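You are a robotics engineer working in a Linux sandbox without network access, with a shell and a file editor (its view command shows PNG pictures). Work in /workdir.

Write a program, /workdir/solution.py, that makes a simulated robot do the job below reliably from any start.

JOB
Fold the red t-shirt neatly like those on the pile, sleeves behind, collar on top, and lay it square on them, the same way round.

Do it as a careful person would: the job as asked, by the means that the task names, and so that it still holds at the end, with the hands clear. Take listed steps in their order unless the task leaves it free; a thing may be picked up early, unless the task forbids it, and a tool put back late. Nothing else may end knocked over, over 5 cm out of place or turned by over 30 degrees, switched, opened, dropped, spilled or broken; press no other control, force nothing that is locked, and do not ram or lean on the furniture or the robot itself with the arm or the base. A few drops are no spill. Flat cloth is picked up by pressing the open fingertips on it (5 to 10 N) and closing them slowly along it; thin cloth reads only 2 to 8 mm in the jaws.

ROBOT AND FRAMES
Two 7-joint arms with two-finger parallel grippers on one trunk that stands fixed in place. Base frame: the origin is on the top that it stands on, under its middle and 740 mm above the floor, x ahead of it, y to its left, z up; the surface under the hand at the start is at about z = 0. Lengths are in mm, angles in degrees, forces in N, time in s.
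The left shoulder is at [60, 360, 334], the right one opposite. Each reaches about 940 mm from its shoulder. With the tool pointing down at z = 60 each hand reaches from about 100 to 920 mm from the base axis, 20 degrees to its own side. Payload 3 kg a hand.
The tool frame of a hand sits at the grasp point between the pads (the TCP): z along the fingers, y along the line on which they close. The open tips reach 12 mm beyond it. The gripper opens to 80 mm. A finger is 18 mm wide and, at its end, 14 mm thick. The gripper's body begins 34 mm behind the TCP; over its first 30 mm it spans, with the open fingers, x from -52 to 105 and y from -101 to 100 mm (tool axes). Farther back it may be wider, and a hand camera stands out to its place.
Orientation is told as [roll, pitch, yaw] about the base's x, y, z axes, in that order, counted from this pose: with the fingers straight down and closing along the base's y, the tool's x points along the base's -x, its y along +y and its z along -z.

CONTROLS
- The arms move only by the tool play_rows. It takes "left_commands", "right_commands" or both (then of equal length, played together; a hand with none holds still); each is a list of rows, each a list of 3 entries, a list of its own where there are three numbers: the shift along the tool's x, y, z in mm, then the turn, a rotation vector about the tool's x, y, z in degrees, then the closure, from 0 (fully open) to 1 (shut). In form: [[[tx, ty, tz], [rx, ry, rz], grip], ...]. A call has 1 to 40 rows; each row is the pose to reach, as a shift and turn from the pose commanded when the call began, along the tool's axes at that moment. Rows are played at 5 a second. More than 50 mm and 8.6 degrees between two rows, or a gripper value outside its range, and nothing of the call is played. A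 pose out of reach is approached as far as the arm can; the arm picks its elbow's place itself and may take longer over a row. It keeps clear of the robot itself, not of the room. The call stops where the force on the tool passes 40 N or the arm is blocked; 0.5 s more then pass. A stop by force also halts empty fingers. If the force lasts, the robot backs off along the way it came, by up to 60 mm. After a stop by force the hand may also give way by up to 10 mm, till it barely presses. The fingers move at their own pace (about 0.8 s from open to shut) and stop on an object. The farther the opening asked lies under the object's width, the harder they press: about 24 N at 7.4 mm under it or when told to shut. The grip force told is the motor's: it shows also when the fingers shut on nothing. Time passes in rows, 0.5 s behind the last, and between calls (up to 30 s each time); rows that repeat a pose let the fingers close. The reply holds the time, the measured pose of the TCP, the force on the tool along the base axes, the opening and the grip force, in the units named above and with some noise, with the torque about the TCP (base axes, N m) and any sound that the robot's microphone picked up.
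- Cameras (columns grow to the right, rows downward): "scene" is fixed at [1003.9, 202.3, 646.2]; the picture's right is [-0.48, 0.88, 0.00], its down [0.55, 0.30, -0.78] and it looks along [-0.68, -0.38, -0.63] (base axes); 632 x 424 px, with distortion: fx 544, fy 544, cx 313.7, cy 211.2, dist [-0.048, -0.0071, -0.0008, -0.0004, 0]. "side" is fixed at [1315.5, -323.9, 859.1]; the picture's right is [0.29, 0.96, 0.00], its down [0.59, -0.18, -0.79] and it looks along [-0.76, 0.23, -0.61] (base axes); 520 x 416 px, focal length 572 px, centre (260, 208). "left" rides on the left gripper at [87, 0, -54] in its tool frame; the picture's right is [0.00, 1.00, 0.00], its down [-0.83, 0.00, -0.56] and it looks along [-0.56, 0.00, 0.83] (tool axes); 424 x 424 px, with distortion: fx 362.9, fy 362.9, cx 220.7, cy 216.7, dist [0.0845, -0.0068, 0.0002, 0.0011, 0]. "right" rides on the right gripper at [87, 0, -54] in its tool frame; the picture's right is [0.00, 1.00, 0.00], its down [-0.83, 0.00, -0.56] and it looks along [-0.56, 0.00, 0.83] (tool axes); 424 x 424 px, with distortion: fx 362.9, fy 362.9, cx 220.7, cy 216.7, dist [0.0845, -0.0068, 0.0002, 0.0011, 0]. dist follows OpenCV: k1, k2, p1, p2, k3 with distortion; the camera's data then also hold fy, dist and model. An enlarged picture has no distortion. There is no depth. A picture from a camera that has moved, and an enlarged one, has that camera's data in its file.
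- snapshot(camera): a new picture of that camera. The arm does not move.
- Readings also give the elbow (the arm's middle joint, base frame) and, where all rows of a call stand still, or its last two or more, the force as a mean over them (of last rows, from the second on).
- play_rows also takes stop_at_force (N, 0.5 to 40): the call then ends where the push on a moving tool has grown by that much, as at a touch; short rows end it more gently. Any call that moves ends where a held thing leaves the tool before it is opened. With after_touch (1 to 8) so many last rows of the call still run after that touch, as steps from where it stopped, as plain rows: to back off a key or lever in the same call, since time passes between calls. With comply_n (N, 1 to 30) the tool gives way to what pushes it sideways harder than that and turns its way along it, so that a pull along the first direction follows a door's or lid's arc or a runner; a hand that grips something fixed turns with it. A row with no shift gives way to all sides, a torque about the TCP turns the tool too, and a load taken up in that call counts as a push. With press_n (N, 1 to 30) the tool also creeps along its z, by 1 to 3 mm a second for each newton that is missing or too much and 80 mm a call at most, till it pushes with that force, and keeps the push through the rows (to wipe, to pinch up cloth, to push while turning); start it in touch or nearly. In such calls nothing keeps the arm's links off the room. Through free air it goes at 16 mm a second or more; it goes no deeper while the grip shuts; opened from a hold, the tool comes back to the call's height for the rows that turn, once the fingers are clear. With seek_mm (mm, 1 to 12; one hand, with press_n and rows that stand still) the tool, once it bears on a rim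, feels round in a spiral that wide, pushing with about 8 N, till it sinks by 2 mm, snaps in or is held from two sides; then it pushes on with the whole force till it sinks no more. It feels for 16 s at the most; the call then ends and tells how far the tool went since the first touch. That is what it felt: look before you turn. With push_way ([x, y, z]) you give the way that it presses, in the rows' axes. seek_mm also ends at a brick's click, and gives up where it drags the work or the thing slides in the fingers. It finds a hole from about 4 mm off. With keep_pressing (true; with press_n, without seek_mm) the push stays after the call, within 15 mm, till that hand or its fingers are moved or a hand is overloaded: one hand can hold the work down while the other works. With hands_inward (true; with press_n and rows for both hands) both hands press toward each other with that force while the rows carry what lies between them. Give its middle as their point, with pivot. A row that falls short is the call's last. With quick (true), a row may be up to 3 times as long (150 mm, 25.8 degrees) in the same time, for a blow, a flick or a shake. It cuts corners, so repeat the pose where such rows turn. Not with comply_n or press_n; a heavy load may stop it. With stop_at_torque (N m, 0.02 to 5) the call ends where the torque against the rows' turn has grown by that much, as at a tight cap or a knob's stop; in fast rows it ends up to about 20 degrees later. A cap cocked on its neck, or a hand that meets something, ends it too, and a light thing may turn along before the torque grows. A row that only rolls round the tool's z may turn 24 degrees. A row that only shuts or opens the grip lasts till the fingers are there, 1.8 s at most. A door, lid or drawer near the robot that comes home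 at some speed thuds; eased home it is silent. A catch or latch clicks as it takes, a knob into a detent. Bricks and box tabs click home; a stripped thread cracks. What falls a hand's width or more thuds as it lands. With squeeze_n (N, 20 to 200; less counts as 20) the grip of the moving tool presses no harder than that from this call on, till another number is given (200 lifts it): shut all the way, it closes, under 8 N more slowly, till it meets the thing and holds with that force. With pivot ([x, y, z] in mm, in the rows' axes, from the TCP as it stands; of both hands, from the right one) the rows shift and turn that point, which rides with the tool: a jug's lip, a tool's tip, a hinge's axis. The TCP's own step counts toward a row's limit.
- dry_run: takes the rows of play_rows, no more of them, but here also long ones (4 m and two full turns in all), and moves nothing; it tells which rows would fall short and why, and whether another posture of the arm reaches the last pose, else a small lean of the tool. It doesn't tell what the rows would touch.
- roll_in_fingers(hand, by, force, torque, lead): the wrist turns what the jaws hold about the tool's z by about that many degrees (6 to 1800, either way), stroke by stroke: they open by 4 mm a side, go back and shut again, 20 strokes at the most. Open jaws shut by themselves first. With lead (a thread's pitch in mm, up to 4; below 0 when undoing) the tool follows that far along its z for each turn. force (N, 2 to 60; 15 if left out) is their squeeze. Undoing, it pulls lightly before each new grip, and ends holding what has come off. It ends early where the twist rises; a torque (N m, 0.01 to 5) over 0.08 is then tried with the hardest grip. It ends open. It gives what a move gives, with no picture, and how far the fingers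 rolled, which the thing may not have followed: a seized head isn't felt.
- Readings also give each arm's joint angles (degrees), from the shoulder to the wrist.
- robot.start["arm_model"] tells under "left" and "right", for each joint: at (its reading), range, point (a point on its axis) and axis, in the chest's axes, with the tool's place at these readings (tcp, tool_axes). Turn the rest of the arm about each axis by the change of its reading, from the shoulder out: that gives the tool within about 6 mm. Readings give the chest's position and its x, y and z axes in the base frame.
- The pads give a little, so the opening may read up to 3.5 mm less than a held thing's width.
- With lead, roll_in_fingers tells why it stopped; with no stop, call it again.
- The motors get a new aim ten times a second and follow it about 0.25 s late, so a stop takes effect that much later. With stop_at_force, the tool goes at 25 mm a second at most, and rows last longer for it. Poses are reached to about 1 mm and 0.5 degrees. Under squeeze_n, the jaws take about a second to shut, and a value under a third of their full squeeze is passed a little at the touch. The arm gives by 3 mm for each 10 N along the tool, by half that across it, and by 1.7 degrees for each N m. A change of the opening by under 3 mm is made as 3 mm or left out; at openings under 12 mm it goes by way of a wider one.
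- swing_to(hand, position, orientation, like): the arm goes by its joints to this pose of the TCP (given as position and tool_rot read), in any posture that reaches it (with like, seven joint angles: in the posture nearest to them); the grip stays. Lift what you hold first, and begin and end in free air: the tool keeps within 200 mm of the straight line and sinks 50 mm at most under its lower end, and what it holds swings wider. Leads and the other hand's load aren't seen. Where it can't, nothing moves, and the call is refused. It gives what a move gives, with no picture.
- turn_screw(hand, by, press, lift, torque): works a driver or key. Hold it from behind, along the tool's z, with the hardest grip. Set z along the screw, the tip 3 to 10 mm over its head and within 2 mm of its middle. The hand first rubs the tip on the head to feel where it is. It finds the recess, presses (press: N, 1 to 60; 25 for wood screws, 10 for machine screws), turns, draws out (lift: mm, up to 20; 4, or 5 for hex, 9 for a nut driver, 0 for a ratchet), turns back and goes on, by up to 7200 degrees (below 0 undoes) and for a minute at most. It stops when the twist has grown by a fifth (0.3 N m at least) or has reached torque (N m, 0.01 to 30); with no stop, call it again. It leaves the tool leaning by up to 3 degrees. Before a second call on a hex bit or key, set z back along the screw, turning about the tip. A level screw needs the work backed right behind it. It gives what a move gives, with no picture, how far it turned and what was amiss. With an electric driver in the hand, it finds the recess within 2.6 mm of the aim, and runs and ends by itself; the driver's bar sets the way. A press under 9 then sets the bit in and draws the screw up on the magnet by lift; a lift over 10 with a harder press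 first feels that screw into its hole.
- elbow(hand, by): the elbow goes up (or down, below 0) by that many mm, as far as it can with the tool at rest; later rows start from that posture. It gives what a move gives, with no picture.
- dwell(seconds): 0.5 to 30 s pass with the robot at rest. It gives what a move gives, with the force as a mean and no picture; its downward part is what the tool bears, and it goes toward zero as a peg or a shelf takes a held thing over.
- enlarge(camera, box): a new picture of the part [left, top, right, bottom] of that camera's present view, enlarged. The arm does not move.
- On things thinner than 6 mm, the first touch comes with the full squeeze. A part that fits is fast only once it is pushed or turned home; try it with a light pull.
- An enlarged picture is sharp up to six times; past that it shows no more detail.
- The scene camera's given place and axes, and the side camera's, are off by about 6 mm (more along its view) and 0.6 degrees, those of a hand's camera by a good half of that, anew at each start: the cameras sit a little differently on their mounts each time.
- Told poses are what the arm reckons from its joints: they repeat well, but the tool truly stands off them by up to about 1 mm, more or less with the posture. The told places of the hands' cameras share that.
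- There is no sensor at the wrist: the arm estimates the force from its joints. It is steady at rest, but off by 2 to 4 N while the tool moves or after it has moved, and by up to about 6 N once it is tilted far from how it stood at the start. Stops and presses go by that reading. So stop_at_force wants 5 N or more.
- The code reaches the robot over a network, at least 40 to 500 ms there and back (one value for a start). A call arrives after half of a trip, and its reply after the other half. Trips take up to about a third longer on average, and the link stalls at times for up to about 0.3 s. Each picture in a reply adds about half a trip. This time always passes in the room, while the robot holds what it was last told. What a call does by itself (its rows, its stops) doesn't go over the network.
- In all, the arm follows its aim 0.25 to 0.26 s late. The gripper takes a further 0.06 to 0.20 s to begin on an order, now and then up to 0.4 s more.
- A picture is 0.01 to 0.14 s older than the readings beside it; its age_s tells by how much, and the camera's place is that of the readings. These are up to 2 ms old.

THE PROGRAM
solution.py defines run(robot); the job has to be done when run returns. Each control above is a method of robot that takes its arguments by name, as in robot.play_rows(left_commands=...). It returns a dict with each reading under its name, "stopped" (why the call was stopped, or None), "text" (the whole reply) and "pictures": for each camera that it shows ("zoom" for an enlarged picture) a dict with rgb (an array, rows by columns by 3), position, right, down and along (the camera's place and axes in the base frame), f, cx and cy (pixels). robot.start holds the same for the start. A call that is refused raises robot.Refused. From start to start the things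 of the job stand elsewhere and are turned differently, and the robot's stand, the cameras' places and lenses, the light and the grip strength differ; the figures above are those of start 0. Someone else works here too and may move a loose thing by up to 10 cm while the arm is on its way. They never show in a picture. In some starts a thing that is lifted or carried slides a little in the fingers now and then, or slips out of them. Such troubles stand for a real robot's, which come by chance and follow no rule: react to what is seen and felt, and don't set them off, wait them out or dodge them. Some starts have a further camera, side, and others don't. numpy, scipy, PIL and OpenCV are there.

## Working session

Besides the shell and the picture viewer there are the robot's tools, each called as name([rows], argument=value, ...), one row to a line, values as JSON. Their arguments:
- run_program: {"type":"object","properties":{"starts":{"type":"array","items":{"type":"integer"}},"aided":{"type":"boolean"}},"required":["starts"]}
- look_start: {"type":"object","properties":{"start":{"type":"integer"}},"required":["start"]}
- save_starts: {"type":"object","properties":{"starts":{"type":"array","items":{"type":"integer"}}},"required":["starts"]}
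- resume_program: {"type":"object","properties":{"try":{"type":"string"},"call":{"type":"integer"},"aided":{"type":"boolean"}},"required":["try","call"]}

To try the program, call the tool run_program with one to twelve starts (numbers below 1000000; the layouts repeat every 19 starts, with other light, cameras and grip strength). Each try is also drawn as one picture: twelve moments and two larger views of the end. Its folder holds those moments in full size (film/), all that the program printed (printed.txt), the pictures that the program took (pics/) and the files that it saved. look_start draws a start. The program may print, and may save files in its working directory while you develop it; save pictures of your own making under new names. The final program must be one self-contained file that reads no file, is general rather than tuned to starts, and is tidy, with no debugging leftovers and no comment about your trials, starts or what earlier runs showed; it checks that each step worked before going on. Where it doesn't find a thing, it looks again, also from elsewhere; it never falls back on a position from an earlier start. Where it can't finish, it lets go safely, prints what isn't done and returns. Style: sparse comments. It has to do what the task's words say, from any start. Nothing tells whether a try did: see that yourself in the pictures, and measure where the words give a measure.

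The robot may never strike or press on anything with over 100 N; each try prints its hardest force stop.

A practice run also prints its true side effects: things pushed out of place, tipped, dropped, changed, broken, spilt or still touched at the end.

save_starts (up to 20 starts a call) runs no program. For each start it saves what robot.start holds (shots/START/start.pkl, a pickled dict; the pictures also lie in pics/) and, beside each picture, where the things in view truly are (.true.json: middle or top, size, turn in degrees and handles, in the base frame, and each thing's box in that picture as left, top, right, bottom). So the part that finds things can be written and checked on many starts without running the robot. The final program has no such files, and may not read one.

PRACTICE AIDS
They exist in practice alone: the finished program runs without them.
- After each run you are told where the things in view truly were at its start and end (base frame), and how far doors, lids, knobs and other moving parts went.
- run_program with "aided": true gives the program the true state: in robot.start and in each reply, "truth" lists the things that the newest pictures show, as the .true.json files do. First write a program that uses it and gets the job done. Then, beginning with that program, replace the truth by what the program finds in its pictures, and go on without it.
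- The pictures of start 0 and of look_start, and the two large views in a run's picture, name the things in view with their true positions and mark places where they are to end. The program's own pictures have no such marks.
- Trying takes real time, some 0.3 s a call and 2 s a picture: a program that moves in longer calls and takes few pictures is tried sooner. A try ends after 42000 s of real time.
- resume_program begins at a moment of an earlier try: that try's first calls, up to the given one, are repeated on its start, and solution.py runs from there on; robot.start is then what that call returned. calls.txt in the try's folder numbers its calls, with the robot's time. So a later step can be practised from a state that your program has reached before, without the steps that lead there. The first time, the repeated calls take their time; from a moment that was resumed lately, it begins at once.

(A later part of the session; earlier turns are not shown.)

```bash
cd /workdir; cat src/p2_vision.py src/p3_shirt.py
```

```text
# Pictures are redrawn as seen from straight above, on a grid over the table.
CELL = 2.0
ORIGIN = np.array([-200.0, -900.0])
GRID = np.dstack(np.mgrid[0:600, 0:900]) * CELL + ORIGIN
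LEAST_AREA = 8000.0
WOOD_HUE = (0.29, 0.41)


def project(picture, points):
    rays = np.asarray(points, float) - picture["position"]
    depth = rays @ picture["along"]
    depth = np.where(depth > 1, depth, np.nan)
    x, y = rays @ picture["right"] / depth, rays @ picture["down"] / depth
    k1, k2, p1, p2, k3 = picture.get("dist", np.zeros(5))
    r = np.where(x * x + y * y < 1.5, x * x + y * y, np.nan)
    x, y = x * k + 2 * p1 * x * y + p2 * (r + 2 * x * x), y * k + p1 * (r + 2 * y * y) + 2 * p2 * x * y
    return np.stack([picture["f"] * x + picture["cx"], picture.get("fy", picture["f"]) * y + picture["cy"]], -1)


def sample(layer, points, outside=0.0):
    cells = np.moveaxis((np.asarray(points, float)[..., None, :2] - ORIGIN) / CELL, -1, 0)
    return ndimage.map_coordinates(np.asarray(layer, np.float32), cells, order=1, cval=outside)[..., 0]


def morph(mask, operation, size):
    cells = int(size / CELL) | 1
    disc = cv2.getStructuringElement(cv2.MORPH_ELLIPSE, (cells, cells))
    return cv2.morphologyEx(mask.astype(np.uint8), operation, disc) > 0


def largest(mask):
    labels, count = ndimage.label(mask)
    return labels == 1 + np.argmax(np.bincount(labels.ravel())[1:]) if count else mask


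def depth_in(mask):
    """Distance (mm) to the mask's border, negative outside."""
    inside, outside = (cv2.distanceTransform(m.astype(np.uint8), cv2.DIST_L2, 5).clip(0, 999) for m in (mask, ~mask))
    return np.where(mask, inside - 0.5, 0.5 - outside) * CELL


def area(mask):
    return mask.sum() * CELL ** 2


def resampled(polygon, spacing):
    closed = np.vstack([polygon, polygon[:1]])
    at = np.r_[0, np.cumsum(length(np.diff(closed, axis=0)))]
    count = int(at[-1] / spacing)
    marks = (np.arange(count) + 0.5) * at[-1] / count
    points = np.stack([np.interp(marks, at, column) for column in closed.T], 1)
    tangents = unit(np.roll(points, -1, 0) - np.roll(points, 1, 0))
    sense = np.sign(cv2.contourArea(points.astype(np.float32), True))
    return points, sense * tangents[:, ::-1] * [1, -1]


def outline(mask, spacing=4.0):
    """Points along the mask's border and their outward normals."""
    contours, _ = cv2.findContours(mask.astype(np.uint8), cv2.RETR_EXTERNAL, cv2.CHAIN_APPROX_NONE)
    border = max(contours, key=len)[:, 0, ::-1] * CELL + ORIGIN
    points, normals = resampled(ndimage.gaussian_filter1d(border, 1.5, axis=0, mode="wrap"), spacing)
    return points + normals * CELL / 2, normals


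def middle_of(mask):
    return (GRID[mask].min(0) + GRID[mask].max(0)) / 2


def tips(mask):
    """Corners of the outline, and the share of cloth round each (small for a sharp one)."""
    border = outline(mask)[0]
    disc = cv2.getStructuringElement(cv2.MORPH_ELLIPSE, (51, 51)).astype(np.float32)
    fullness = sample(cv2.filter2D(mask.astype(np.float32), -1, disc / disc.sum()), border)
    corner = (fullness == ndimage.minimum_filter1d(fullness, 21, mode="wrap")) & (fullness < max(0.40, fullness.min() + 0.03))
    return border[corner], fullness[corner]


def inward(mask, tip):
    cells = GRID[mask]
    return unit(cells[length(cells - tip) < 45].mean(0) - tip)


def well_inside(mask, points, depth=14.0):
    """The nearest points that lie that deep in the mask."""
    cells = GRID[depth_in(mask) >= depth]
    return cells[cKDTree(cells).query(points)[1]] if len(cells) else points


def hues(rgb, seen):
    """How much warmer and yellower each place is than the wooden table, which cancels a camera's colour cast."""
    colour = np.log(cv2.GaussianBlur(rgb.astype(np.float32), (0, 0), 0.6) + 6)
    hue = colour[..., :2] - colour[..., 1:]
    brown = hue[seen & (abs(hue @ [1, -1] + 0.11) < 0.14) & (rgb.max(-1) < 250) & (rgb.min(-1) > 20)]
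    if len(brown):
        brown = brown[brown.sum(1) > max(np.percentile(brown.sum(1), 93) - 0.3, 0.25)]
    return np.moveaxis(hue - (np.median(brown, axis=0) if len(brown) > 1000 else WOOD_HUE), -1, 0)


class View:
    """A hand camera's picture mapped onto a level plane, and the things told apart in it by colour."""

    def __init__(self, picture, level=4.0):
        self.picture = picture
        rgb = np.ascontiguousarray(picture["rgb"])
        pixels = project(picture, np.dstack([GRID, np.full(GRID.shape[:2], level)]))
        u, v = np.moveaxis(np.nan_to_num(pixels, nan=-9).astype(np.float32) - 0.5, -1, 0)
        self.rgb = cv2.remap(rgb, u, v, cv2.INTER_LINEAR)
        u, v = u / (rgb.shape[1] - 1), v / (rgb.shape[0] - 1)
        fingers = (v > 0.71) & (abs(u - 0.5) > 0.27)
        self.seen = (u > 0) & (u < 1) & (v > 0) & (v < 1) & ~fingers
        warm, yellow = hues(self.rgb, self.seen)
        red = self.seen & (warm - yellow > 0.39) & (warm > 0.11)
        self.wood = self.seen & ~red & (warm + yellow > -0.28) & (yellow - warm < 0.28)
        cloth = red & morph(largest(morph(red, cv2.MORPH_OPEN, 10)), cv2.MORPH_DILATE, 10)
        self.motif = morph(morph(cloth, cv2.MORPH_CLOSE, 110) & self.seen & ~red & ~self.wood, cv2.MORPH_OPEN, 6)
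        self.shirt = ndimage.binary_fill_holes(morph(cloth | self.motif, cv2.MORPH_CLOSE, 6))
        cool = self.seen & (warm < -0.33) & ~self.shirt
        self.pile = ndimage.binary_fill_holes(largest(morph(cool, cv2.MORPH_OPEN, 22)))
        self.pile_rim = largest(morph(cool & (warm + yellow < -0.85), cv2.MORPH_OPEN, 6) | morph(self.shirt, cv2.MORPH_DILATE, 14)) & cool

    def shows_all(self, mask):
        return area(mask) > LEAST_AREA and self.seen[morph(mask, cv2.MORPH_DILATE, 10)].all()

    def chest(self, inset=4.0):
        return self.motif & (depth_in(self.shirt) > inset)

    def face_up(self):
        return area(self.chest(30)) > 500


def aiming_error(first, second):
    """Shift (px) of a camera's true centre, from two views straight down that differ by a turn about the vertical."""
    window = np.clip(depth_in(first.seen & second.seen) / 60 - 0.5, 0, 1)
    colours = [np.log(view.rgb.astype(np.float32) + 6) for view in (first, second)]
    details = [(cv2.GaussianBlur(c, (0, 0), 1) - cv2.GaussianBlur(c, (0, 0), 4)) * window[..., None] for c in colours]
    a, b = ((d - 0.8 * d.mean(-1, keepdims=True)).astype(np.float32) for d in details)
    match = cv2.resize(cv2.matchTemplate(b, a[20:-20, 20:-20], cv2.TM_CCORR_NORMED), None, fx=9, fy=9, interpolation=cv2.INTER_CUBIC)
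    if match.max() < 0.4:
        return np.zeros(2)
    shift = (np.array(np.unravel_index(match.argmax(), match.shape)) - len(match) // 2) * CELL / 9
    turn = np.transpose([np.subtract(second.picture[axis], first.picture[axis])[:2] for axis in ("right", "down")])
    return np.linalg.solve(turn, shift) * first.picture["f"] / first.picture["position"][Z]


# The flat shirt: across and up from the middle of its hem, in mm.
HEM, ARMPIT, CUFF_LOW, CUFF_TOP, SEAM, NECK, COLLAR, NAPE = HALF_PATTERN = np.array(
    [[158, 0], [159, 255], [204, 243], [249, 340], [137, 401], [63, 429], [52, 437], [20, 427]], float)
MIRROR = np.array([-1.0, 1.0])
PATTERN = np.vstack([HALF_PATTERN, HALF_PATTERN[::-1] * MIRROR])
EDGE, EDGE_NORMALS = resampled(PATTERN, 8.0)
# From above, the pile looks this much smaller than it is.
ROUNDED_EDGES = np.array([8.0, 11.0])


class Frame:
    """Place and direction of a shirt on the table; angle is the way from hem to collar."""

    def __init__(self, origin, angle):
        self.origin, self.angle = np.asarray(origin, float), angle
        self.up, self.across = way(angle), way(np.asarray(angle) - 90)

    def __getitem__(self, index):
        return Frame(self.origin[index], np.asarray(self.angle)[index])

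    def place(self, points):
        points = np.asarray(points, float)
        return self.origin + points[..., :1] * self.across + points[..., 1:2] * self.up

    def local(self, points):
        shift = np.asarray(points)[..., :2] - self.origin
        return np.stack([shift @ self.across, shift @ self.up], -1)

    def sides(self, mask, up):
        """Where the mask begins and ends across, that far up."""
        cells = self.local(GRID[mask])
        return np.percentile(cells[np.argsort(abs(cells[:, 1] - up))[:400], 0], [0, 100])

    def ends(self, mask, across):
        """Where the mask begins and ends lengthwise, that far across."""
        return Frame(self.origin, self.angle + 90).sides(mask, -across)


def facing_out(points, mask):
    """The two points in the order left, right as seen from the cloth."""
    points = np.array(points)
    outward = way(heading(points[1] - points[0]) + 90)
    return points if (points[0] - GRID[mask].mean(0)) @ outward > 0 else points[::-1]


def edge_frame(points, mask):
    """The frame midway between two points of the border that looks into the cloth."""
    left, right = facing_out(points, mask)
    return Frame((left + right) / 2, heading(right - left) - 90)


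class Shape:
    def __init__(self, mask):
        self.border, self.normals = outline(mask)
        self.tree, self.depth = cKDTree(self.border), depth_in(mask)


class Fit(Frame):
    """The pattern laid on the part of an outline that follows it."""

    def __init__(self, shape, origin, angle):
        border, normals = shape.border, shape.normals
        for reach in (16, 12, 9, 7, 7):
            super().__init__(origin, angle)
            edge = self.place(EDGE)
            distance, nearest = shape.tree.query(edge)
            facing = (normals[nearest] * (self.place(EDGE_NORMALS) - origin)).sum(1) > 0.85
            use = facing & (distance < reach)
            if use.sum() < 8:
                break
            middle, n = edge[use].mean(0), normals[nearest[use]]
            arms = edge[use] - middle
            system = np.c_[n, (arms[:, 0] * n[:, 1] - arms[:, 1] * n[:, 0]) / 100]
            error = ((border[nearest[use]] - edge[use]) * n).sum(1)
            step = np.linalg.solve(system.T @ system + 0.5 * np.eye(3), system.T @ error)
            angle = angle + np.degrees(step[2] / 100)
            origin = Frame(middle + step[:2], angle).place(-self.local(middle))
        self.on_edge = facing & (distance < 10)
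        self.cover = sample(shape.depth, edge, -99)
        self.score = (facing * np.exp(-(distance / 7) ** 2)).mean()

    def shows(self, point, radius):
        """Share of the pattern's edge round that point, or its mirror image if less, which lies on the outline."""
        return min(self.on_edge[length(EDGE - np.multiply(point, side)) < radius].mean() for side in (1, MIRROR))

    def shows_hem(self):
        corners = self.shows(HEM, 60)
        return self.shows([0, 0], 100) > 0.5 and corners > 0.7 and self.score > 0.33 or self.shows([158, 90], 80) > 0.8 and self.score > 0.42

    def shoulder_reach(self, side):
        """How far out from the collar the outline follows that shoulder."""
        shoulder = (EDGE[:, 1] > SEAM[1] - 10) & (side * EDGE[:, 0] > NECK[0])
        return abs(EDGE[shoulder & ~self.on_edge, 0]).min(initial=SEAM[0] + 14) - 14


def fit_pattern(mask):
    shape = Shape(mask)
    border, normals, middle = shape.border, shape.normals, shape.border.mean(0)
    centre = np.array([0, COLLAR[1] / 2])
    peaks = []
    for angle in range(0, 360, 3):
        turned = Frame([0, 0], angle)
        i, j = np.nonzero(normals @ turned.place(EDGE_NORMALS).T > 0.97)
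        shifts = border[i] - middle - turned.place(EDGE - centre)[j]
        votes = np.histogram2d(*shifts.T, bins=100, range=[[-300, 300]] * 2)[0]
        votes = cv2.GaussianBlur(votes, (0, 0), 1.0)
        cell = np.array(np.unravel_index(votes.argmax(), votes.shape))
        peaks.append((votes.max(), angle, middle + cell * 6 - 297 - turned.place(centre)))
    peaks.sort(key=lambda peak: -peak[0])
    fits = [Fit(shape, origin, angle) for _, angle, origin in peaks[:40]]
    return sorted(fits, key=lambda fit: -fit.score)


def refit(mask, fit):
    """The fit after a fold, which may have shifted the shirt."""
    near = Fit(Shape(mask), fit.origin, fit.angle)
    shifted = next((other for other in fit_pattern(mask) if abs(wrap(other.angle - fit.angle)) < 30), near)
    return shifted if shifted.score > near.score + 0.15 else near


def hem_corners(mask, fits):
    corners = tips(mask)[0]
    for fit in fits:
        wanted = fit.place([HEM, HEM * MIRROR])
        found = corners[length(corners - wanted[:, None]).argmin(1)]
        plausible = length(found - wanted).max() < 70 and 240 < length(found[0] - found[1]) < 335
        if fit.shows_hem() or plausible and fit.score > 0.37:
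            return found if plausible else wanted
    return straight_hem(mask)


def straight_hem(mask):
    """Two sharp corners with a straight edge between them and a shirt's length and width of cloth behind it."""
    (corners, fullness), border, options = tips(mask), outline(mask)[0], []
    for pair in itertools.combinations(corners[fullness < 0.355], 2):
        span, edge = length(pair[0] - pair[1]), edge_frame(pair, mask)
        depths = edge.local(border)[:, 1]
        if 205 < span < 330 and depths.min() > -23 and 345 < depths.max() < 432:
            dent = max(edge.ends(mask, x)[0] for x in np.linspace(-0.4, 0.4, 9) * span)
            near, far = edge.sides(mask, 80), edge.sides(mask, 160)
            if dent < 20 and 245 < np.ptp(near) < 320 and np.ptp(far) < 325 and abs(far.mean()) < 40:
                options.append((dent - depths.min() - span / 10, np.array(pair)))
    return min(options, key=lambda option: option[0], default=[0, None])[1]


def shoulder_points(mask, fits):
    for fit in fits:
        across = np.array([side * fit.shoulder_reach(side) for side in (-1, 1)])
        points = np.c_[across, np.interp(abs(across), *np.transpose([NECK, SEAM]))]
        if (fit.score > max(0.21, 0.85 * fits[0].score) and fit.shows([0, NAPE[1]], 70) > 0.55 and np.ptp(across) > 180
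                and sample(mask, fit.place(points - [0, 20])).all()):
            return fit.place(points)


def lies_flat(mask, fit):
    border = fit.local(outline(mask)[0])
    beyond = np.array([-cv2.pointPolygonTest(PATTERN.astype(np.float32), point, True) for point in border.tolist()])
    body = abs(EDGE[:, 0]) < 135
    return (fit.shows([158, 125], 95) > 0.8 and fit.shows([95, 415], 50) > 0.6
            and fit.cover[body].min() > -34 and fit.cover[body & (EDGE[:, 1] > 200)].min() > -20
            and beyond[abs(border[:, 1] - 300) > 100].max() < 16
            and min(np.ptp(fit.sides(mask, up)) for up in (50, 120, 190)) > 298
            and abs(fit.sides(mask, CUFF_TOP[1])).min() > 178)


class Packet(Frame):
    """The rectangle round a folded shirt: the origin is the middle of the end away from the collar."""

    def __init__(self, mask, angle=None):
        border, normals = outline(mask)
        turn = np.degrees(np.angle(((normals @ [1, 1j]) ** 4).sum())) / 4
        if angle is None:
            angle = turn + 90 * (np.ptp(border @ way(turn)) < np.ptp(border @ way(turn + 90)))
            along = GRID[mask] @ way(angle)
            angle += 180 * ((along > along.max() - 16).sum() > (along < along.min() + 16).sum())
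        turned = Frame([0, 0], wrap(angle + wrap(turn - angle, 90)))
        low, high = turned.local(border).min(0), turned.local(border).max(0)
        super().__init__(turned.place([(low[0] + high[0]) / 2, low[1]]), turned.angle)
        self.size = high - low
        self.middle = self.place([0, self.size[1] / 2])
        self.corners = self.place(self.size * np.array([[-0.5, 0], [0.5, 0], [0.5, 1], [-0.5, 1]]))
        self.mask, self.fullness = mask, area(mask) / self.size.prod()

    def bulge(self):
        """How far anything sticks out at a side."""
        halves = abs(np.array([self.sides(self.mask, up) for up in np.linspace(0.1, 0.85, 14) * self.size[1]]))
        return (halves.max(0) - np.median(halves, axis=0)).max()

    def shows_collar(self):
        """Whether the top end has the collar's notch in its middle."""
        left, middle, right = ([self.ends(self.mask, x + step)[1] for step in range(-20, 21, 8)] for x in (-48, 0, 48))
        return min(max(left), max(right)) > min(middle) + 2.5

    def overhang(self, mask):
        """The shift by which the rectangle has to move to cover the mask."""
        cells = np.vstack([self.local(GRID[morph(mask, cv2.MORPH_OPEN, 6)]) - [0, self.size[1] / 2], [0, 0]])
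        ahead, behind = (np.maximum(far - self.size / 2 - 6, 0) for far in (cells.max(0), -cells.min(0)))
        return self.place(ahead - behind) - self.origin
```

```bash
cd /workdir; cat src/p4_plan.py src/p5_skills.py
```

```text
# A track lists (x, y, z, heading of the closing line) from the pinch, where that heading points into the cloth,
# to the release, and last the point where the open fingers leave the cloth.
TOUCH, LET_GO, PILE_TOP = 14.0, 21.0, 42.0


def waypoint(xy, z, closing):
    xy = np.asarray(xy, float)
    return np.stack(np.broadcast_arrays(xy[..., 0], xy[..., 1], z, closing), -1)


def track(*waypoints, brush=16.0):
    waypoints = np.broadcast_arrays(*waypoints)
    onward = unit((waypoints[-1] - waypoints[-2]) * [1, 1, 0, 0])
    return np.stack([*waypoints, waypoints[-1] + brush * onward], -2)


def hand_choices(tracks):
    close = len(tracks) == 2 and length(tracks[0][..., :2] - tracks[1][..., :2]).min() < 200
    for hands in itertools.permutations(HANDS, len(tracks)):
        for turns in [(90, -90)] if close else itertools.product((-90, 90), repeat=len(tracks)):
            poses, twist = {}, 0
            for hand, turn, path in zip(hands, turns, tracks):
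                pose = np.concatenate([path + [0, 0, 0, turn], np.zeros(path.shape[:-1] + (3,))], -1)
                off = (pose[..., YAW] - easy_yaw(hand, pose)).mean(-1)
                pose[..., YAW] += (wrap(off) - off)[..., None]
                poses[hand], twist = leaned(hand, changed(pose, pitch=-4 * close)), twist + abs(wrap(off))
            yield poses, 40 - twist / 20


def assign_hands(tracks):
    """The margin of the best way to share the tracks among the hands, and their poses."""
    def rated(poses, limit):
        return min(room(poses).min(), limit), poses, limit

    rough = sorted(itertools.starmap(rated, hand_choices(tracks)), key=lambda choice: -choice[0])
    fine = [rated(eased(poses), limit) for margin, poses, limit in rough[:3] if margin > rough[0][0] - 45]
    return max(fine, key=lambda choice: choice[0])[:2]


def best_room(tracks, fine=False):
    choices = list(hand_choices(tracks))
    rooms = np.array([np.minimum(room(poses).min(-1), limit) for poses, limit in choices])
    if fine:
        hopeful = (rooms > np.maximum(rooms.max(0) - 30, -90)) & (rooms.max(0) < 15) & (rooms >= np.sort(rooms, axis=0)[-3:][0])
        for i, (poses, _) in enumerate(choices):
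            rooms[i, hopeful[i]] = room(eased({h: p[hopeful[i]] for h, p in poses.items()})).min(-1)
    return rooms.max(0)


def pinch_tracks(frame, points):
    closing = frame.angle + heading(points[0] - points[1])
    return [np.stack([waypoint(frame.place(point), z, closing) for z in (TOUCH, 220)], -2) for point in points]


def pinch_room(frame, fine, edges):
    return np.min([best_room(pinch_tracks(frame, points), fine) for points in edges], axis=0)


def swapping_room(frame, points):
    """Margin of a pinch at the two points, whichever hand takes which."""
    rooms = np.array([room(poses).min(-1) for poses, _ in hand_choices(pinch_tracks(frame, points))])
    return np.min([choices.max(0) for choices in np.split(rooms, 2)], axis=0)


def fold_track(frame, start, end, gap, last, steps=8, brush=45.0):
    """Turns the cloth over in an arc, so that the point under the inner finger goes from start to end."""
    shift = np.subtract(end, start)
    rise = max(0.36 * length(shift), 28)
    closing = frame.angle + 90 * np.round(heading(shift) / 90) - 90
    arc = [waypoint(frame.place(start + shift * (1 - np.cos(t)) / 2), TOUCH + (last - TOUCH) * t / np.pi + rise * np.sin(t), closing)
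           for t in np.linspace(0, np.pi, steps + 1)[1:]]
    return track(waypoint(frame.place(start) - gap / 2 * way(closing), TOUCH, closing), *arc, brush=brush)


def halving_room(frame, fine=False):
    """Side by side, the hands only work well towards the robot."""
    tracks = [fold_track(frame, (x, 385), (x, 22), 30, 32, steps=2, brush=25) for x in (-78, 78)]
    return np.minimum(best_room(tracks, fine), 3 * (40 - abs(wrap(frame.angle + 22))))


def folding_room(frame, fine=False):
    sides = [best_room([fold_track(frame, (side * 130, 25), (side * 36, 25), 28, LET_GO, steps=1),
                        fold_track(frame, (side * 175, 337), (side * 20, 337), 28, LET_GO, steps=1)], fine) for side in (1, -1)]
    return np.min([*sides, halving_room(frame, fine) + (10 if fine else 22)], axis=0)


def rim_of(polygon):
    return np.vstack([polygon, resampled(polygon, 50)[0]])


def placements(clearance, footprint, angles, keep=2400):
    """Frames in which the footprint lies best on the free table, and its clearance in each."""
    spots = GRID[::8, ::8][clearance[::8, ::8] > 0.55 * clearance.max()]
    spots, angles = np.repeat(spots, len(angles), axis=0), np.tile(angles, len(spots))
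    frames = Frame(Frame(spots, angles).place(-footprint.mean(0)), angles)
    clear = sample(clearance, frames[:, None].place(rim_of(footprint)), -99).min(1)
    best = np.argsort(-np.minimum(clear, 25) + np.random.default_rng(0).random(len(clear)))[:keep]
    return frames[best], clear[best]


def hang_tracks(frame, point, closing, drop, run, level=0.0):
    """Lifts one point and lays the cloth out behind it, so that the point ends at the frame's origin."""
    turned = closing + wrap(frame.angle - closing, 180)
    start = frame.place([0, -run - 20])
    return [track(waypoint(point, level + TOUCH, closing), waypoint(point, level + 200, closing), waypoint((point + start) / 2, drop + 20, turned),
                  waypoint(start, drop + 20, turned), waypoint(frame.place([0, -0.55 * run]), 0.55 * drop, turned),
                  waypoint(frame.origin, LET_GO, turned))]


def spread_tracks(frame, points, drop, run, flip, stretch=0.0, slack=0.0):
    """Lifts two points, left and right as seen from the cloth, and lays the cloth out behind the frame's origin."""
    middle, across = np.mean(points, 0), points[1] - points[0]
    before = heading(across) - 90
    after = before + wrap(frame.angle + 180 * (not flip) - before)
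    start = frame.place([0, -run - 25])
    tracks = []
    for side, point in zip((-1, 1), points):
        def held(centre, z, share):
            angle = before + share * (after - before)
            return waypoint(centre + side * way(angle + 90) * (length(across) + stretch) / 2, z, angle)
        rising = [held(middle + s * (start - middle), (0.5 + 0.5 * s ** 0.5) * (drop + 35), s) for s in (0, 0.25, 0.5, 0.75, 1)]
        sinking = [held(frame.place([0, -back * run]), max(height * (drop - slack), LET_GO), 1)
                   for back, height in ((0.6, 0.56), (0.18, 0.14), (0, 0))]
        tracks.append(track(waypoint(point, TOUCH, before), *rising, *sinking))
    return tracks


def slide_track(clearance, packet, middle, angle):
    """The way of the packet's middle to its new place that keeps it best on the free table."""
    share = np.linspace(0, 1, 13)
    roomy = GRID.reshape(-1, 2)[clearance.argmax()] - (packet.middle + middle) / 2
    rim = Frame(packet.middle, packet.angle).local(rim_of(packet.corners))
    options = []
    for bulge, turning in itertools.product((0, 0.4, 0.8), ((0, 1), (0, 0.6), (0, 0.3), (0.25, 0.6), (0.4, 1))):
        places = packet.middle + np.outer(share, middle - packet.middle) + np.outer(np.sin(np.pi * share), bulge * roomy)
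        angles = packet.angle + np.interp(share, turning, (0, wrap(angle - packet.angle)))
        clear = sample(clearance, Frame(places[:, None], angles[:, None]).place(rim), -99).min(1)
        options.append((np.minimum(clear, 15).sum() - 20 * bulge + 10 * np.ptp(turning), waypoint(places, TOUCH, angles)))
    return max(options, key=lambda option: option[0])[1]


def drag_track(packet, pile, bite, gap):
    """Draws the packet by its folded edge from behind the pile onto it, so high that it hardly rubs on the pile's edge."""
    angle = packet.angle + wrap(pile.angle - packet.angle)
    ramp = [(pile.size[1] + ahead, z) for ahead, z in ((63, 105), (8, 130), (-77, 165), (-127, 150))]
    landing = ((pile.size[1] - packet.size[1]) / 2 + bite - 5, PILE_TOP + 33)
    return track(waypoint(packet.place([0, bite - gap / 2]), TOUCH + 3, packet.angle), waypoint(packet.place([0, bite + 5]), 75, packet.angle),
                 *(waypoint(pile.place([0, up]), z, angle) for up, z in ramp + [landing]))


class Eyes:
    """Finds things with the hand cameras and keeps a map of the free table."""

    def __init__(self, robot, arms):
        self.robot, self.arms = robot, arms
        self.free, self.known = np.zeros((2,) + GRID.shape[:2], bool)
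        self.clearance, self.pile, self.places = None, None, {}
        self.errors = {h: np.zeros(2) for h in HANDS}

    def snap(self, hand, level=4.0):
        picture = dict(self.robot.snapshot(camera=hand)["pictures"][hand])
        picture["cx"], picture["cy"] = self.errors[hand] + [picture["cx"], picture["cy"]]
        return View(picture, level)

    def calibrate(self):
        views = []
        for yaw in (-130, 10):
            goals = {h: changed(PARK[h], yaw=yaw * SIDE[h], pitch=34) for h in HANDS}
            for h, pose in goals.items():
                pose[:3] = [430, 260 * SIDE[h], 620] - axes(pose) @ CAMERA
            if not self.arms.travel(goals):
                return
            views.append({h: self.snap(h) for h in HANDS})
        self.errors = {h: aiming_error(views[0][h], views[1][h]) for h in HANDS}

    def look(self, target, height=650.0, level=4.0):
        """Looks down on the target with whichever hand does that best."""
        yaw, pitch, away = (v.ravel() for v in np.meshgrid(np.arange(-180, 180, 15.0), [34, 26, 18, 10], [1, 0.92]))
        options = []
        for hand in HANDS:
            poses = changed(np.tile(PARK[hand], (len(yaw), 1)), yaw=yaw, pitch=pitch)
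            frames = axes(poses)
            poses[:, :3] = [*target, 0] - frames @ [-0.49, 0, 0.87] * (height * away)[:, None] - frames @ CAMERA
            effort = abs(yaw - self.arms.pose[hand][YAW]) / 10 + abs(yaw - easy_yaw(hand, poses)) / 20
            score = np.minimum(room({hand: poses}), 40) - 0.6 * abs(pitch - 34) - 150 * (1 - away) - effort
            options.append((score.max(), hand, poses[score.argmax()]))
        for _, hand, pose in sorted(options, key=lambda option: -option[0]):
            if self.arms.travel({hand: pose}):
                view = self.snap(hand, level)
                if level < 20:
                    self.map_table(view)
                return view
        raise Failed("the arms cannot get to a place to look from")

    def map_table(self, view):
        sure, covered = morph(view.seen, cv2.MORPH_ERODE, 20), morph(view.shirt, cv2.MORPH_DILATE, 30)
        bare = view.wood & ~morph(view.pile, cv2.MORPH_DILATE, 24)
        self.free = np.where(sure & ~covered, bare, self.free | sure & ~self.known)
        self.known |= sure
        self.clearance = depth_in(largest(morph(~morph(~self.free, cv2.MORPH_OPEN, 10), cv2.MORPH_OPEN, 60)))

    def survey(self):
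        """Looks over the table for its free part, the shirt and the pile."""
        sizes = {"shirt": LEAST_AREA, "pile": LEAST_AREA}
        self.places = {}
        for count, spot in enumerate(([420, 200], [250, -100], [480, -420], [650, 0], [600, 450], [250, -600], [250, 600])):
            view = self.look(spot)
            for name in sizes:
                mask = getattr(view, name)
                if area(mask) > sizes[name]:
                    sizes[name], self.places[name] = area(mask), middle_of(mask)
            if count >= 2 and len(self.places) == 2:
                return
        raise Failed("the " + " and the ".join(name for name in sizes if name not in self.places) + " cannot be found")

    def find(self, name, height=650.0, level=4.0):
        """A view that shows all of the shirt or the pile."""
        for attempt in range(5):
            view = self.look(self.places[name] + 40 * (attempt > 1) * way(120 * attempt), height if attempt < 2 else 680, level)
            mask = getattr(view, name)
            if area(mask) < LEAST_AREA:
                self.survey()
                continue
            self.places[name] = middle_of(mask)
            if view.shows_all(mask) or attempt == 4:
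                return view
        raise Failed(f"the {name} cannot be found")

    def measure_pile(self):
        self.pile = Packet(self.find("pile", 480, PILE_TOP - 8).pile)
        return self.pile


class Hands(Arms):
    """Handles cloth."""

    def press(self, hands, force):
        """Lowers the hands from just above the cloth till they push with that force."""
        idle = {h: np.clip(self.reading[h + "_ft_force"][Z], 0, 3) for h in hands}
        for rows in (5, 3, 3, 5, 5):
            before = {h: self.pose[h][Z] for h in hands}
            self.play({h: [self.pose[h]] * rows for h in hands}, press_n=float(force + max(idle[h] for h in hands)))
            pushes = {h: (self.reading[h + "_ft_force"][Z] - idle[h]) / force for h in hands}
            hands = [h for h in hands if pushes[h] < (0.62 if before[h] - self.pose[h][Z] > 0.6 else 0.4)
                     and f"({h} hand)" not in self.reading["text"]]
            if not hands:
                break

    def pinch(self, poses, inwards, gap):
        """Closes on the cloth so that the inner finger stays where it is."""
        if not self.play({h: [changed(p, z=p[Z] + up, gap=gap) for up in (62, 42, 28, 19, 13, 9)] for h, p in poses.items()}):
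            return False
        self.press(list(poses), 7)
        rows = {h: [changed(self.pose[h] + np.r_[share * inwards[h] * gap / 2, up, np.zeros(4)], gap=(1 - share) * gap)
                    for share, up in ((0.25, 0), (0.5, 0), (0.75, 0.3), (1, 0.8), (1.2, 2.5), (1.3, 6))] for h in poses}
        if not self.play(rows):
            self.play({h: np.array(r[1:]) + [0, 0, 1, 0, 0, 0, 0] for h, r in rows.items()})
        return True

    def grasp(self, poses, inwards, gap):
        """Pinches with the hands; one that comes up empty tries again with a deeper bite."""
        for deeper in (0, 8, 16):
            if not self.pinch({h: p + np.r_[inwards[h] * deeper / 2, np.zeros(5)] for h, p in poses.items()}, inwards, gap + deeper):
                break
            poses = {h: p for h, p in poses.items() if not self.holds(h)}
            if not poses:
                return True
            self.let_go({h: -inwards[h] * gap / 2 for h in poses}, gap)
        return False

    def let_go(self, onward, gap):
        """Opens so that the finger behind stays where it is, brushes onward and lifts the hands off."""
        rows = {}
        for h, step in onward.items():
            first = unit(step) * gap / 2
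            stages = [(share * first, 0, share) for share in (0.4, 0.7, 1)] + [(first + share * (step - first), 1, 1) for share in (0.4, 0.8)]
            rows[h] = [changed(self.pose[h] + np.r_[shift, up, np.zeros(4)], gap=share * gap)
                       for shift, up, share in stages + [(step, up, 1) for up in (8, 25, 50, 70, 76)]]
        self.play(rows)

    def tauten(self, paths):
        """Draws the hands apart to the paths' span, or narrows the paths if the cloth is taut before."""
        outward = {h: np.r_[unit((p[1] - paths[OTHER[h]][1])[:2]), np.zeros(5)] for h, p in paths.items()}

        def missing():
            return sum((p[1] - self.pose[h]) @ outward[h] for h, p in paths.items()) / 2

        if missing() > 6:
            self.follow({h: [changed(self.pose[h], z=70)] for h in paths})
            if not self.play({h: [self.pose[h] + missing() * outward[h]] for h in paths}, stop_at_force=5):
                return {h: p - (missing() + 2) * outward[h] for h, p in paths.items()}
        return paths

    def approach(self, poses, gap):
        arrived = self.travel({h: changed(p, z=p[Z] + HOVER - TOUCH, gap=gap) for h, p in poses.items()})
        self.lift_elbows()
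        return arrived

    def carry(self, tracks, gap, speed, shake_at=0):
        """Pinches the cloth at the tracks' starts, takes it along them and lets go."""
        paths = assign_hands(tracks)[1]
        inwards = {h: way(t[0, 3]) for h, t in zip(paths, tracks)}
        starts = {h: p[0] for h, p in paths.items()}
        if not self.approach(starts, gap):
            return False
        if not self.grasp(starts, inwards, gap):
            self.let_go({h: np.zeros(2) for h in paths}, gap)
            return False
        if len(paths) == 2:
            paths = self.tauten(paths)
        done = not shake_at or self.follow({h: p[1:shake_at + 1] for h, p in paths.items()})
        if done and shake_at:
            self.play({h: [changed(self.pose[h], z=self.pose[h][Z] - dip) for dip in (80, 0, 80, 0)] for h in paths}, quick=True)
        done = self.follow({h: p[shake_at + 1:-1] for h, p in paths.items()}, speed) and done
        if any(self.holds(h) and self.pose[h][Z] > p[-1, Z] + 60 for h, p in paths.items()):
            self.follow({h: [changed(p[-2], z=p[-2, Z] + 15)] for h, p in paths.items()}, 150)
        done = done and all(self.holds(h) for h in paths)
        self.released = [self.pose[h][:2] for h in paths]
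        self.let_go({h: p[-1, :2] - p[-2, :2] for h, p in paths.items()}, gap)
        return done

    def slide(self, path, force):
        """Presses the open fingertips on folded cloth, side by side if possible, and slides it along."""
        choices = [assign_hands([path + [0, 0, 0, turn]]) for turn in (90, 0)]
        (hand, poses), = choices[int(choices[0][0] < min(5, choices[1][0]))][1].items()
        poses = changed(poses, gap=80)
        if not (self.approach({hand: poses[0]}, 80) and self.follow({hand: [changed(poses[0], z=poses[0, Z] + 21)]}, 90)):
            return False
        self.press([hand], force)
        done = self.play(self.timed({hand: changed(poses[1:], z=self.pose[hand][Z])}, 110), press_n=force)
        self.follow({hand: [changed(self.pose[hand], z=self.pose[hand][Z] + HOVER - TOUCH)]})
        return done

    def smooth(self, spots):
        """Presses the fingertips on the cloth at each spot and spreads them."""
        (hand, poses), = assign_hands([spots])[1].items()
        arrived = self.approach({hand: poses[0]}, 44)
        for pose in changed(poses, gap=44):
            if arrived and self.follow({hand: [changed(pose, z=pose[Z] + up) for up in (60, 21)]}, 120):
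                self.press([hand], 5)
                stages = ((53, 0), (62, 0), (71, 0.5), (80, 1), (80, 2), (80, 8), (80, 30), (80, 60))
                self.play({hand: [changed(self.pose[hand], z=self.pose[hand][Z] + up, gap=gap) for gap, up in stages]})
```

```bash
cd /workdir; cat src/p6_spread.py src/p7_job.py
```

```text
class Spreader:
    """Opens the crumpled shirt by lifting it and laying it out, again and again."""

    def __init__(self, eyes, hands):
        self.eyes, self.hands = eyes, hands
        self.history, self.misses = [], 0

    def choose(self, footprint, makers, afterwards, angles=np.arange(-180, 180, 7.5)):
        """The best of the makers' tracks that lays the footprint on the free table, and its middle there; or None."""
        def rate(make, frames, clear, later, fine):
            tracks = make(frames)
            reach = best_room(tracks, fine)
            rooms = np.minimum([reach, later, clear], 25)
            if not fine:
                rooms[:2] = np.maximum(rooms[:2], 15 + 0.25 * rooms[:2])
            turn = abs(tracks[0][:, -1, 3] - tracks[0][:, 0, 3])
            return rooms.min(0) + 0.3 * rooms.mean(0) - turn / 30 - 1000 * (fine & (rooms.min(0) < -7) | (turn > 140))

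        frames, clear = placements(self.eyes.clearance, footprint, angles)
        later = afterwards(frames, False)
        options = []
        for make in makers:
            few = np.argsort(-rate(make, frames, clear, later, False))[:80]
            scores = rate(make, frames[few], clear[few], afterwards(frames[few], True), True)
            frame = frames[few[scores.argmax()]]
            options.append((scores.max(), make(frame), frame.place(footprint.mean(0))))
        score, *plan = max(options, key=lambda option: option[0])
        return plan if score > -500 else None

    def on_table(self, points):
        return sample(self.eyes.clearance, points, -99).min() > 5

    def hang(self, point, closing, drop, level=0.0):
        for run, turns in itertools.product((drop, drop - 70, drop - 140), ((0,), (45, -45, 90))):
            footprint = np.array([[0, 40], [100, -160], [90, 90 - run], [0, -run], [-90, 90 - run], [-100, -160]], float)
            makers = [functools.partial(hang_tracks, point=point, closing=closing + wrap(turn + 50 * self.misses, 180),
                                        drop=drop, run=run, level=level) for turn in turns]
            plan = self.choose(footprint, makers, functools.partial(pinch_room, edges=np.array([[[0, 0], [0, -run]]])))
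            if plan:
                return plan

    def hang_by_tip(self, mask, tip):
        inside = inward(mask, tip)
        point = well_inside(mask, tip + (20 + 5 * self.misses + 8 * (not self.history)) * inside, 11)
        return self.on_table(point) and self.hang(point, heading(inside), 510 if self.history else 450)

    def take_off_pile(self, mask):
        pile = self.eyes.pile
        point = well_inside(mask, pile.place([0, 0.7 * pile.size[1]]), 25)
        return sample(depth_in(pile.mask), point) > 25 and self.hang(point, pile.angle + 180, 450, PILE_TOP + 10)

    def spread(self, points, drop, foot, stretch=0.0):
        """Hangs the cloth from two points and lays it out anywhere."""
        half = (length(points[1] - points[0]) + stretch) / 2 + 10
        for run in drop + 40 * (foot > 150) - np.array([0, 60, 120]):
            footprint = np.array([[half, 40], [foot, -run], [-foot, -run], [-half, 40]])
            makers = [functools.partial(spread_tracks, points=points, drop=drop, run=run, flip=flip, stretch=stretch) for flip in (0, 1)]
            edges = 0.9 * footprint[[[0, 1], [2, 3]] if foot < 150 else [[1, 2]], :]
            plan = self.on_table(points) and self.choose(footprint, makers, functools.partial(pinch_room, edges=edges))
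            if plan:
                return plan

    def spread_tips(self, mask, pair, drop, foot):
        points = well_inside(mask, [tip + (22 + 5 * self.misses) * inward(mask, tip) for tip in pair], 11)
        return self.spread(facing_out(points, mask), drop, foot)

    def hem_grip(self, mask, corners):
        """Where to pinch the hem, and how far to stretch it."""
        edge, half = edge_frame(corners, mask), length(corners[0] - corners[1]) / 2 - 17
        points = edge.place([[x, edge.ends(mask, x)[0] + 16 + 4 * self.misses] for x in (half, -half)])
        return well_inside(mask, points), np.clip(2 * (HEM[0] - 20 - half), 0, 100)

    def lay_flat(self, points, stretch, flip, short):
        """Holds the shirt by its hem and lays it face down where it can be folded."""
        run = 452 - short
        footprint = [0, 30] - np.clip(PATTERN, [-195, 0], [195, run + 30]) + (PATTERN[:, 1:] == 0) * [0, 12]
        make = functools.partial(spread_tracks, points=points, drop=402, run=run, flip=flip, stretch=stretch)
        return self.on_table(points) and self.choose(
            footprint, [make], lambda frame, fine: folding_room(Frame(frame.place([0, 30]), frame.angle + 180), fine), np.arange(116, 200, 4))

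    def swap_hands(self, points, stretch, flip):
        """Sets the hem down, face down, where either hand can take either corner."""
        half = (length(points[1] - points[0]) + stretch) / 2
        footprint = np.array([[half + 17, 40], [180, -200], [-180, -200], [-half - 17, 40]])
        make = functools.partial(spread_tracks, points=points, drop=360, run=150, flip=flip, stretch=stretch, slack=250)
        return self.on_table(points) and self.choose(
            footprint, [make], lambda frame, _: swapping_room(frame, np.array([[half, 0], [-half, 0]])), np.r_[-110:-69:5, 70:111:5])

    def spread_shoulders(self, mask, points):
        inside = (20 + 4 * self.misses) * edge_frame(points, mask).up
        return self.spread(well_inside(mask, facing_out(points, mask) + inside), 395, 160)

    def corner_pairs(self, mask, corners, fullness):
        """Pairs of corners that may bound an edge of the shirt, other than the edge held last."""
        first, second = self.hands.released
        away = abs((corners - first) @ way(heading(second - first) + 90))
        border, pairs = outline(mask)[0], []
        for i, j in itertools.combinations(range(len(corners)), 2):
            span, depth = length(corners[i] - corners[j]), max(away[i], away[j])
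            if 230 < span < 540 and depth > 0.75 * away.max():
                beside = (border - corners[i]) @ way(heading(corners[j] - corners[i]) + 90)
                slack = min(beside.max(), -beside.min()) + max(0, 300 - span)
                pairs.append((400 * (fullness[i] + fullness[j]) + 0.4 * slack - 0.3 * depth, i, j))
        return [corners[[i, j]] for _, i, j in sorted(pairs)[:3]]

    def moves(self, view, fits):
        """Names and plans of the moves that may open the shirt further, the most promising first."""
        mask, history = view.shirt, self.history
        corners, fullness = tips(mask)
        held = [corners[length(corners - point).argmin()] for point in self.hands.released if history]
        swapped = history[-1:] == ["swap"] and len(held) == 2 and 240 < length(held[0] - held[1]) < 350
        hem, shoulders = held if swapped else hem_corners(mask, fits), shoulder_points(mask, fits)
        if hem is not None and history[-2:] != ["hem"] * 2 and (len(history) < 4 or set(history[-4:]) - {"hem", "swap"}):
            grip = *self.hem_grip(mask, hem), view.face_up() and not swapped
            yield "hem", self.lay_flat(*grip, 0) or self.lay_flat(*grip, 25)
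            yield "swap", not swapped and self.swap_hands(*grip)
            yield "hem", self.lay_flat(*grip, 50)
        if shoulders is not None and history[-2:] != ["shoulders"] * 2 and (history or fits[0].score > 0.4):
            yield "shoulders", self.spread_shoulders(mask, shoulders)
        if len(held) == 2 and history[-2:] != ["corners"] * 2:
            for pair in self.corner_pairs(mask, corners, fullness):
                yield "corners", self.spread_tips(mask, pair, 400, 160)
        if len(held) == 1 and history != ["hang"]:
            far = corners[length(corners - held[0]).argmax()]
            if length(far - held[0]) > 400:
                yield "ends", self.spread_tips(mask, [held[0], far], 340, 110)
        yield "hang", self.take_off_pile(mask)
        start = held[-1] if held else middle_of(view.motif if area(view.motif) > 300 else mask)
        for i in np.argsort(150 * fullness - length(corners - start)):
            yield "hang", self.hang_by_tip(mask, corners[i])

    def spread_out(self, limit=24):
        """Works till the shirt lies flat and face down where it can be folded."""
        for _ in range(limit):
            view = self.eyes.find("shirt")
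            fits = fit_pattern(view.shirt)
            if lies_flat(view.shirt, fits[0]) and not view.face_up() and folding_room(fits[0][None], True) > -15:
                return view, fits[0]
            feasible = (move for move in self.moves(view, fits) if move[1])
            tried = list(itertools.islice(feasible, 1 + self.misses // 2))
            if not tried:
                raise Failed("the shirt lies out of reach")
            name, (tracks, middle) = tried[-1]
            gap = min((30 if self.history else 46) + 8 * self.misses, 60)
            if self.hands.carry(tracks, gap, 220, shake_at={"hem": 0, "swap": 0, "hang": 2}.get(name, 4)):
                self.history.append(name)
                self.eyes.places["shirt"], self.misses = middle, 0
            else:
                self.misses = (self.misses + 1) % 6
        raise Failed("the shirt could not be spread out")


class Job:
    def __init__(self, robot):
        self.hands = Hands(robot)
        self.eyes = Eyes(robot, self.hands)
        self.size = None

    def measure(self, angle, height=480.0, level=12.0):
        """The folded shirt, turned about by that angle; once the motif shows, it marks the end away from the collar."""
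        view = self.eyes.find("shirt", height, level)
        if area(view.chest()) > 800:
            angle = heading(GRID[view.shirt].mean(0) - GRID[view.chest()].mean(0))
        return view, Packet(view.shirt, angle)

    def side_tracks(self, mask, fit, side, gap):
        """Tracks that fold one side in by its hem corner and its sleeve."""
        half, tracks = self.size[0] / 2 - 2, []
        for up, inset in ((min(fit.ends(mask, side * 130)[0], 25) + 26, 1), (CUFF_TOP[1] - 3, 7)):
            other, reach = abs(fit.sides(mask, up))[::side]
            if reach < 135:
                raise Untidy("a side of the shirt slipped while it was folded")
            crease = half - np.clip(other - half + 5, -3, 8) * (other < 135)
            grip, loop = reach - gap - inset, np.interp(reach, [175, 240], [-2, 14])
            tracks.append(fold_track(fit, (side * grip, up), (side * (2 * crease + loop - grip), up), gap, 24))
        return tracks

    def fold_sides(self, view, fit):
        for side in (1, -1):
            for gap in (28, 36, 44):
                self.hands.carry(self.side_tracks(view.shirt, fit, side, gap), gap, 120)
                view = self.eyes.find("shirt", 600, 8)
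                fit = refit(view.shirt, fit)
                if max(abs(fit.sides(view.shirt, up))[::side][1] for up in range(50, 400, 40)) < self.size[0] / 2 + 32:
                    break
            else:
                raise Untidy("a side of the shirt could not be folded in")
        return Packet(view.shirt, fit.angle)

    def check_strip(self, strip):
        if abs(strip.size[0] - self.size[0]) > 27 or abs(strip.size[1] - COLLAR[1] + 10) > 30 or strip.fullness < 0.82:
            raise Untidy("the sides are not folded straight")

    def make_room(self, strip):
        """Slides the strip a little, if need be, to where both hands can fold it."""
        self.check_strip(strip)
        if halving_room(strip[None], True) > 5:
            return strip
        x, y, turn = (v.ravel() for v in np.mgrid[-100:101:25, -100:101:25, -24:25:8])
        frames = Frame(Frame(strip.middle + np.c_[x, y], strip.angle + turn).place([0, -strip.size[1] / 2]), strip.angle + turn)
        clear = sample(self.eyes.clearance, frames[:, None].place(rim_of(strip.local(strip.corners))), -99).min(1)
        best = (np.minimum(np.minimum(halving_room(frames, True), clear + 10), 20) - np.hypot(x, y) / 30 - abs(turn) / 5).argmax()
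        if x[best] or y[best] or turn[best]:
            strip = self.slide(strip, strip.middle + [x[best], y[best]], frames.angle[best], 600)[1]
            self.check_strip(strip)
        return strip

    def half_tracks(self, strip, gap):
        """Tracks that fold the collar end over the hem, the shoulders held a little apart."""
        mask, top = strip.mask, strip.size[1]
        crease = top - self.size[1] - 7
        high, low = strip.sides(mask, top - 50), strip.sides(mask, 40)
        moves = []
        for side in (-1, 1):
            x = high.mean() + side * max(68, np.ptp(high) / 2 - 17)
            grip = strip.ends(mask, x)[1] - gap - 3
            moves.append([(x, grip), (x + 3 * side + low.mean() - high.mean(), 2 * crease - grip - 2)])
        brush = np.clip(sample(self.eyes.clearance, strip.place(moves)[:, 1]).min() - 22, gap / 2, 35)
        return [fold_track(strip, start, end, gap, 33, brush=brush) for start, end in moves]

    def checked(self, view, packet):
        """The packet, if it is as large as those on the pile, square, and shows the collar and the chest in the middle."""
        chest = view.chest()
        if (abs(packet.size - self.size - 2).max() > 19 or packet.fullness < 0.855 or packet.bulge() > 11 or not packet.shows_collar()
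                or area(chest) < 600 or abs(packet.local(middle_of(chest))[0]) > 20):
            raise Untidy("the folded shirt is not neat")
        return packet

    def halve(self, strip):
        for gap in (30, 38, 46):
            strip = self.make_room(strip)
            if self.hands.carry(self.half_tracks(strip, gap), gap, 150):
                self.eyes.places["shirt"] = strip.place([0, self.size[1] / 2])
            view, packet = self.measure(strip.angle + 180)
            if packet.size[1] < 0.9 * strip.size[1]:
                return self.checked(view, packet)
            strip = Packet(view.shirt, strip.angle)
        raise Untidy("the shirt could not be folded in half")

    def slide(self, packet, middle, angle, height=480.0):
        if self.hands.slide(slide_track(self.eyes.clearance, packet, middle, angle), 9):
            self.eyes.places["shirt"] = middle
        return self.measure(angle, height)

    def line_up(self, packet):
        """Slides the packet behind the pile's collar end, turned like the pile."""
        for _ in range(5):
            pile = self.eyes.measure_pile()
            middle = pile.place([0, pile.size[1] + 50 + packet.size[1] / 2])
            off = abs(pile.local(packet.middle) - pile.local(middle))
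            if off[0] < 12 and off[1] < 25 and abs(wrap(packet.angle - pile.angle)) < 5:
                return packet
            packet = self.checked(*self.slide(packet, middle, pile.angle))
        raise Untidy("the folded shirt could not be lined up with the pile")

    def stack(self, packet):
        for bite in (24, 30, 36):
            packet, pile = self.line_up(packet), self.eyes.pile
            if self.hands.carry([drag_track(packet, pile, bite, bite + 10)], bite + 10, 120):
                self.eyes.places["shirt"] = pile.middle
                return
            view, packet = self.measure(pile.angle)
            if length(packet.middle - pile.middle) < self.size[1]:
                return
            self.checked(view, packet)
        raise Untidy("the folded shirt could not be picked up")

    def square_up(self):
        """Smooths the shirt on the pile and nudges it till their edges agree."""
        pile, z = self.eyes.pile, PILE_TOP + TOUCH + 2
        packet = self.measure(pile.angle, 480, PILE_TOP + 12)[1]
        if length(packet.middle - pile.middle) < 40 and packet.size[0] < self.size[0] + 11:
            self.hands.smooth(waypoint(packet.place([[0, 75], [0, 150]]), z, packet.angle + 90))
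        for tolerance in (18, 19, 20, 22):
            view, packet = self.measure(pile.angle, 480, PILE_TOP + 12)
            self.checked(view, packet)
            middle = pile.middle + 2 * pile.up + pile.overhang(View(view.picture, PILE_TOP - 8).pile_rim)
            shift, turn = middle - packet.middle, wrap(pile.angle - packet.angle)
            border = Frame(middle, pile.angle).local(outline(packet.mask)[0])
            if abs([-border.min(0), border.max(0)] - self.size / 2).max() < tolerance and abs(turn) < 8:
                return
            if length(shift) > 70:
                break
            self.hands.slide(np.linspace(waypoint(packet.middle, z, packet.angle), waypoint(middle + 5 * unit(shift), z, packet.angle + turn), 4), 5)
        raise Untidy("the shirt does not lie square on the pile")

    def work(self, attempts=7):
        self.eyes.calibrate()
        self.eyes.survey()
        self.size = self.eyes.measure_pile().size + ROUNDED_EDGES
        for left in reversed(range(attempts)):
            try:
                strip = self.fold_sides(*Spreader(self.eyes, self.hands).spread_out())
                self.stack(self.halve(strip))
                return self.square_up()
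            except Untidy:
                if not left:
                    raise

    def withdraw(self):
        hands = self.hands
        with contextlib.suppress(hands.robot.Refused):
            if min(pose[GAP] for pose in hands.pose.values()) < 20:
                hands.play({h: [changed(pose, gap=max(pose[GAP], 30))] for h, pose in hands.pose.items()})
            hands.travel({})


def run(robot):
    job = Job(robot)
    try:
        job.work()
    except (Failed, robot.Refused) as reason:
        print(f"Not done: the red shirt does not lie neatly folded on the pile ({reason}).")
    finally:
        job.withdraw()
```

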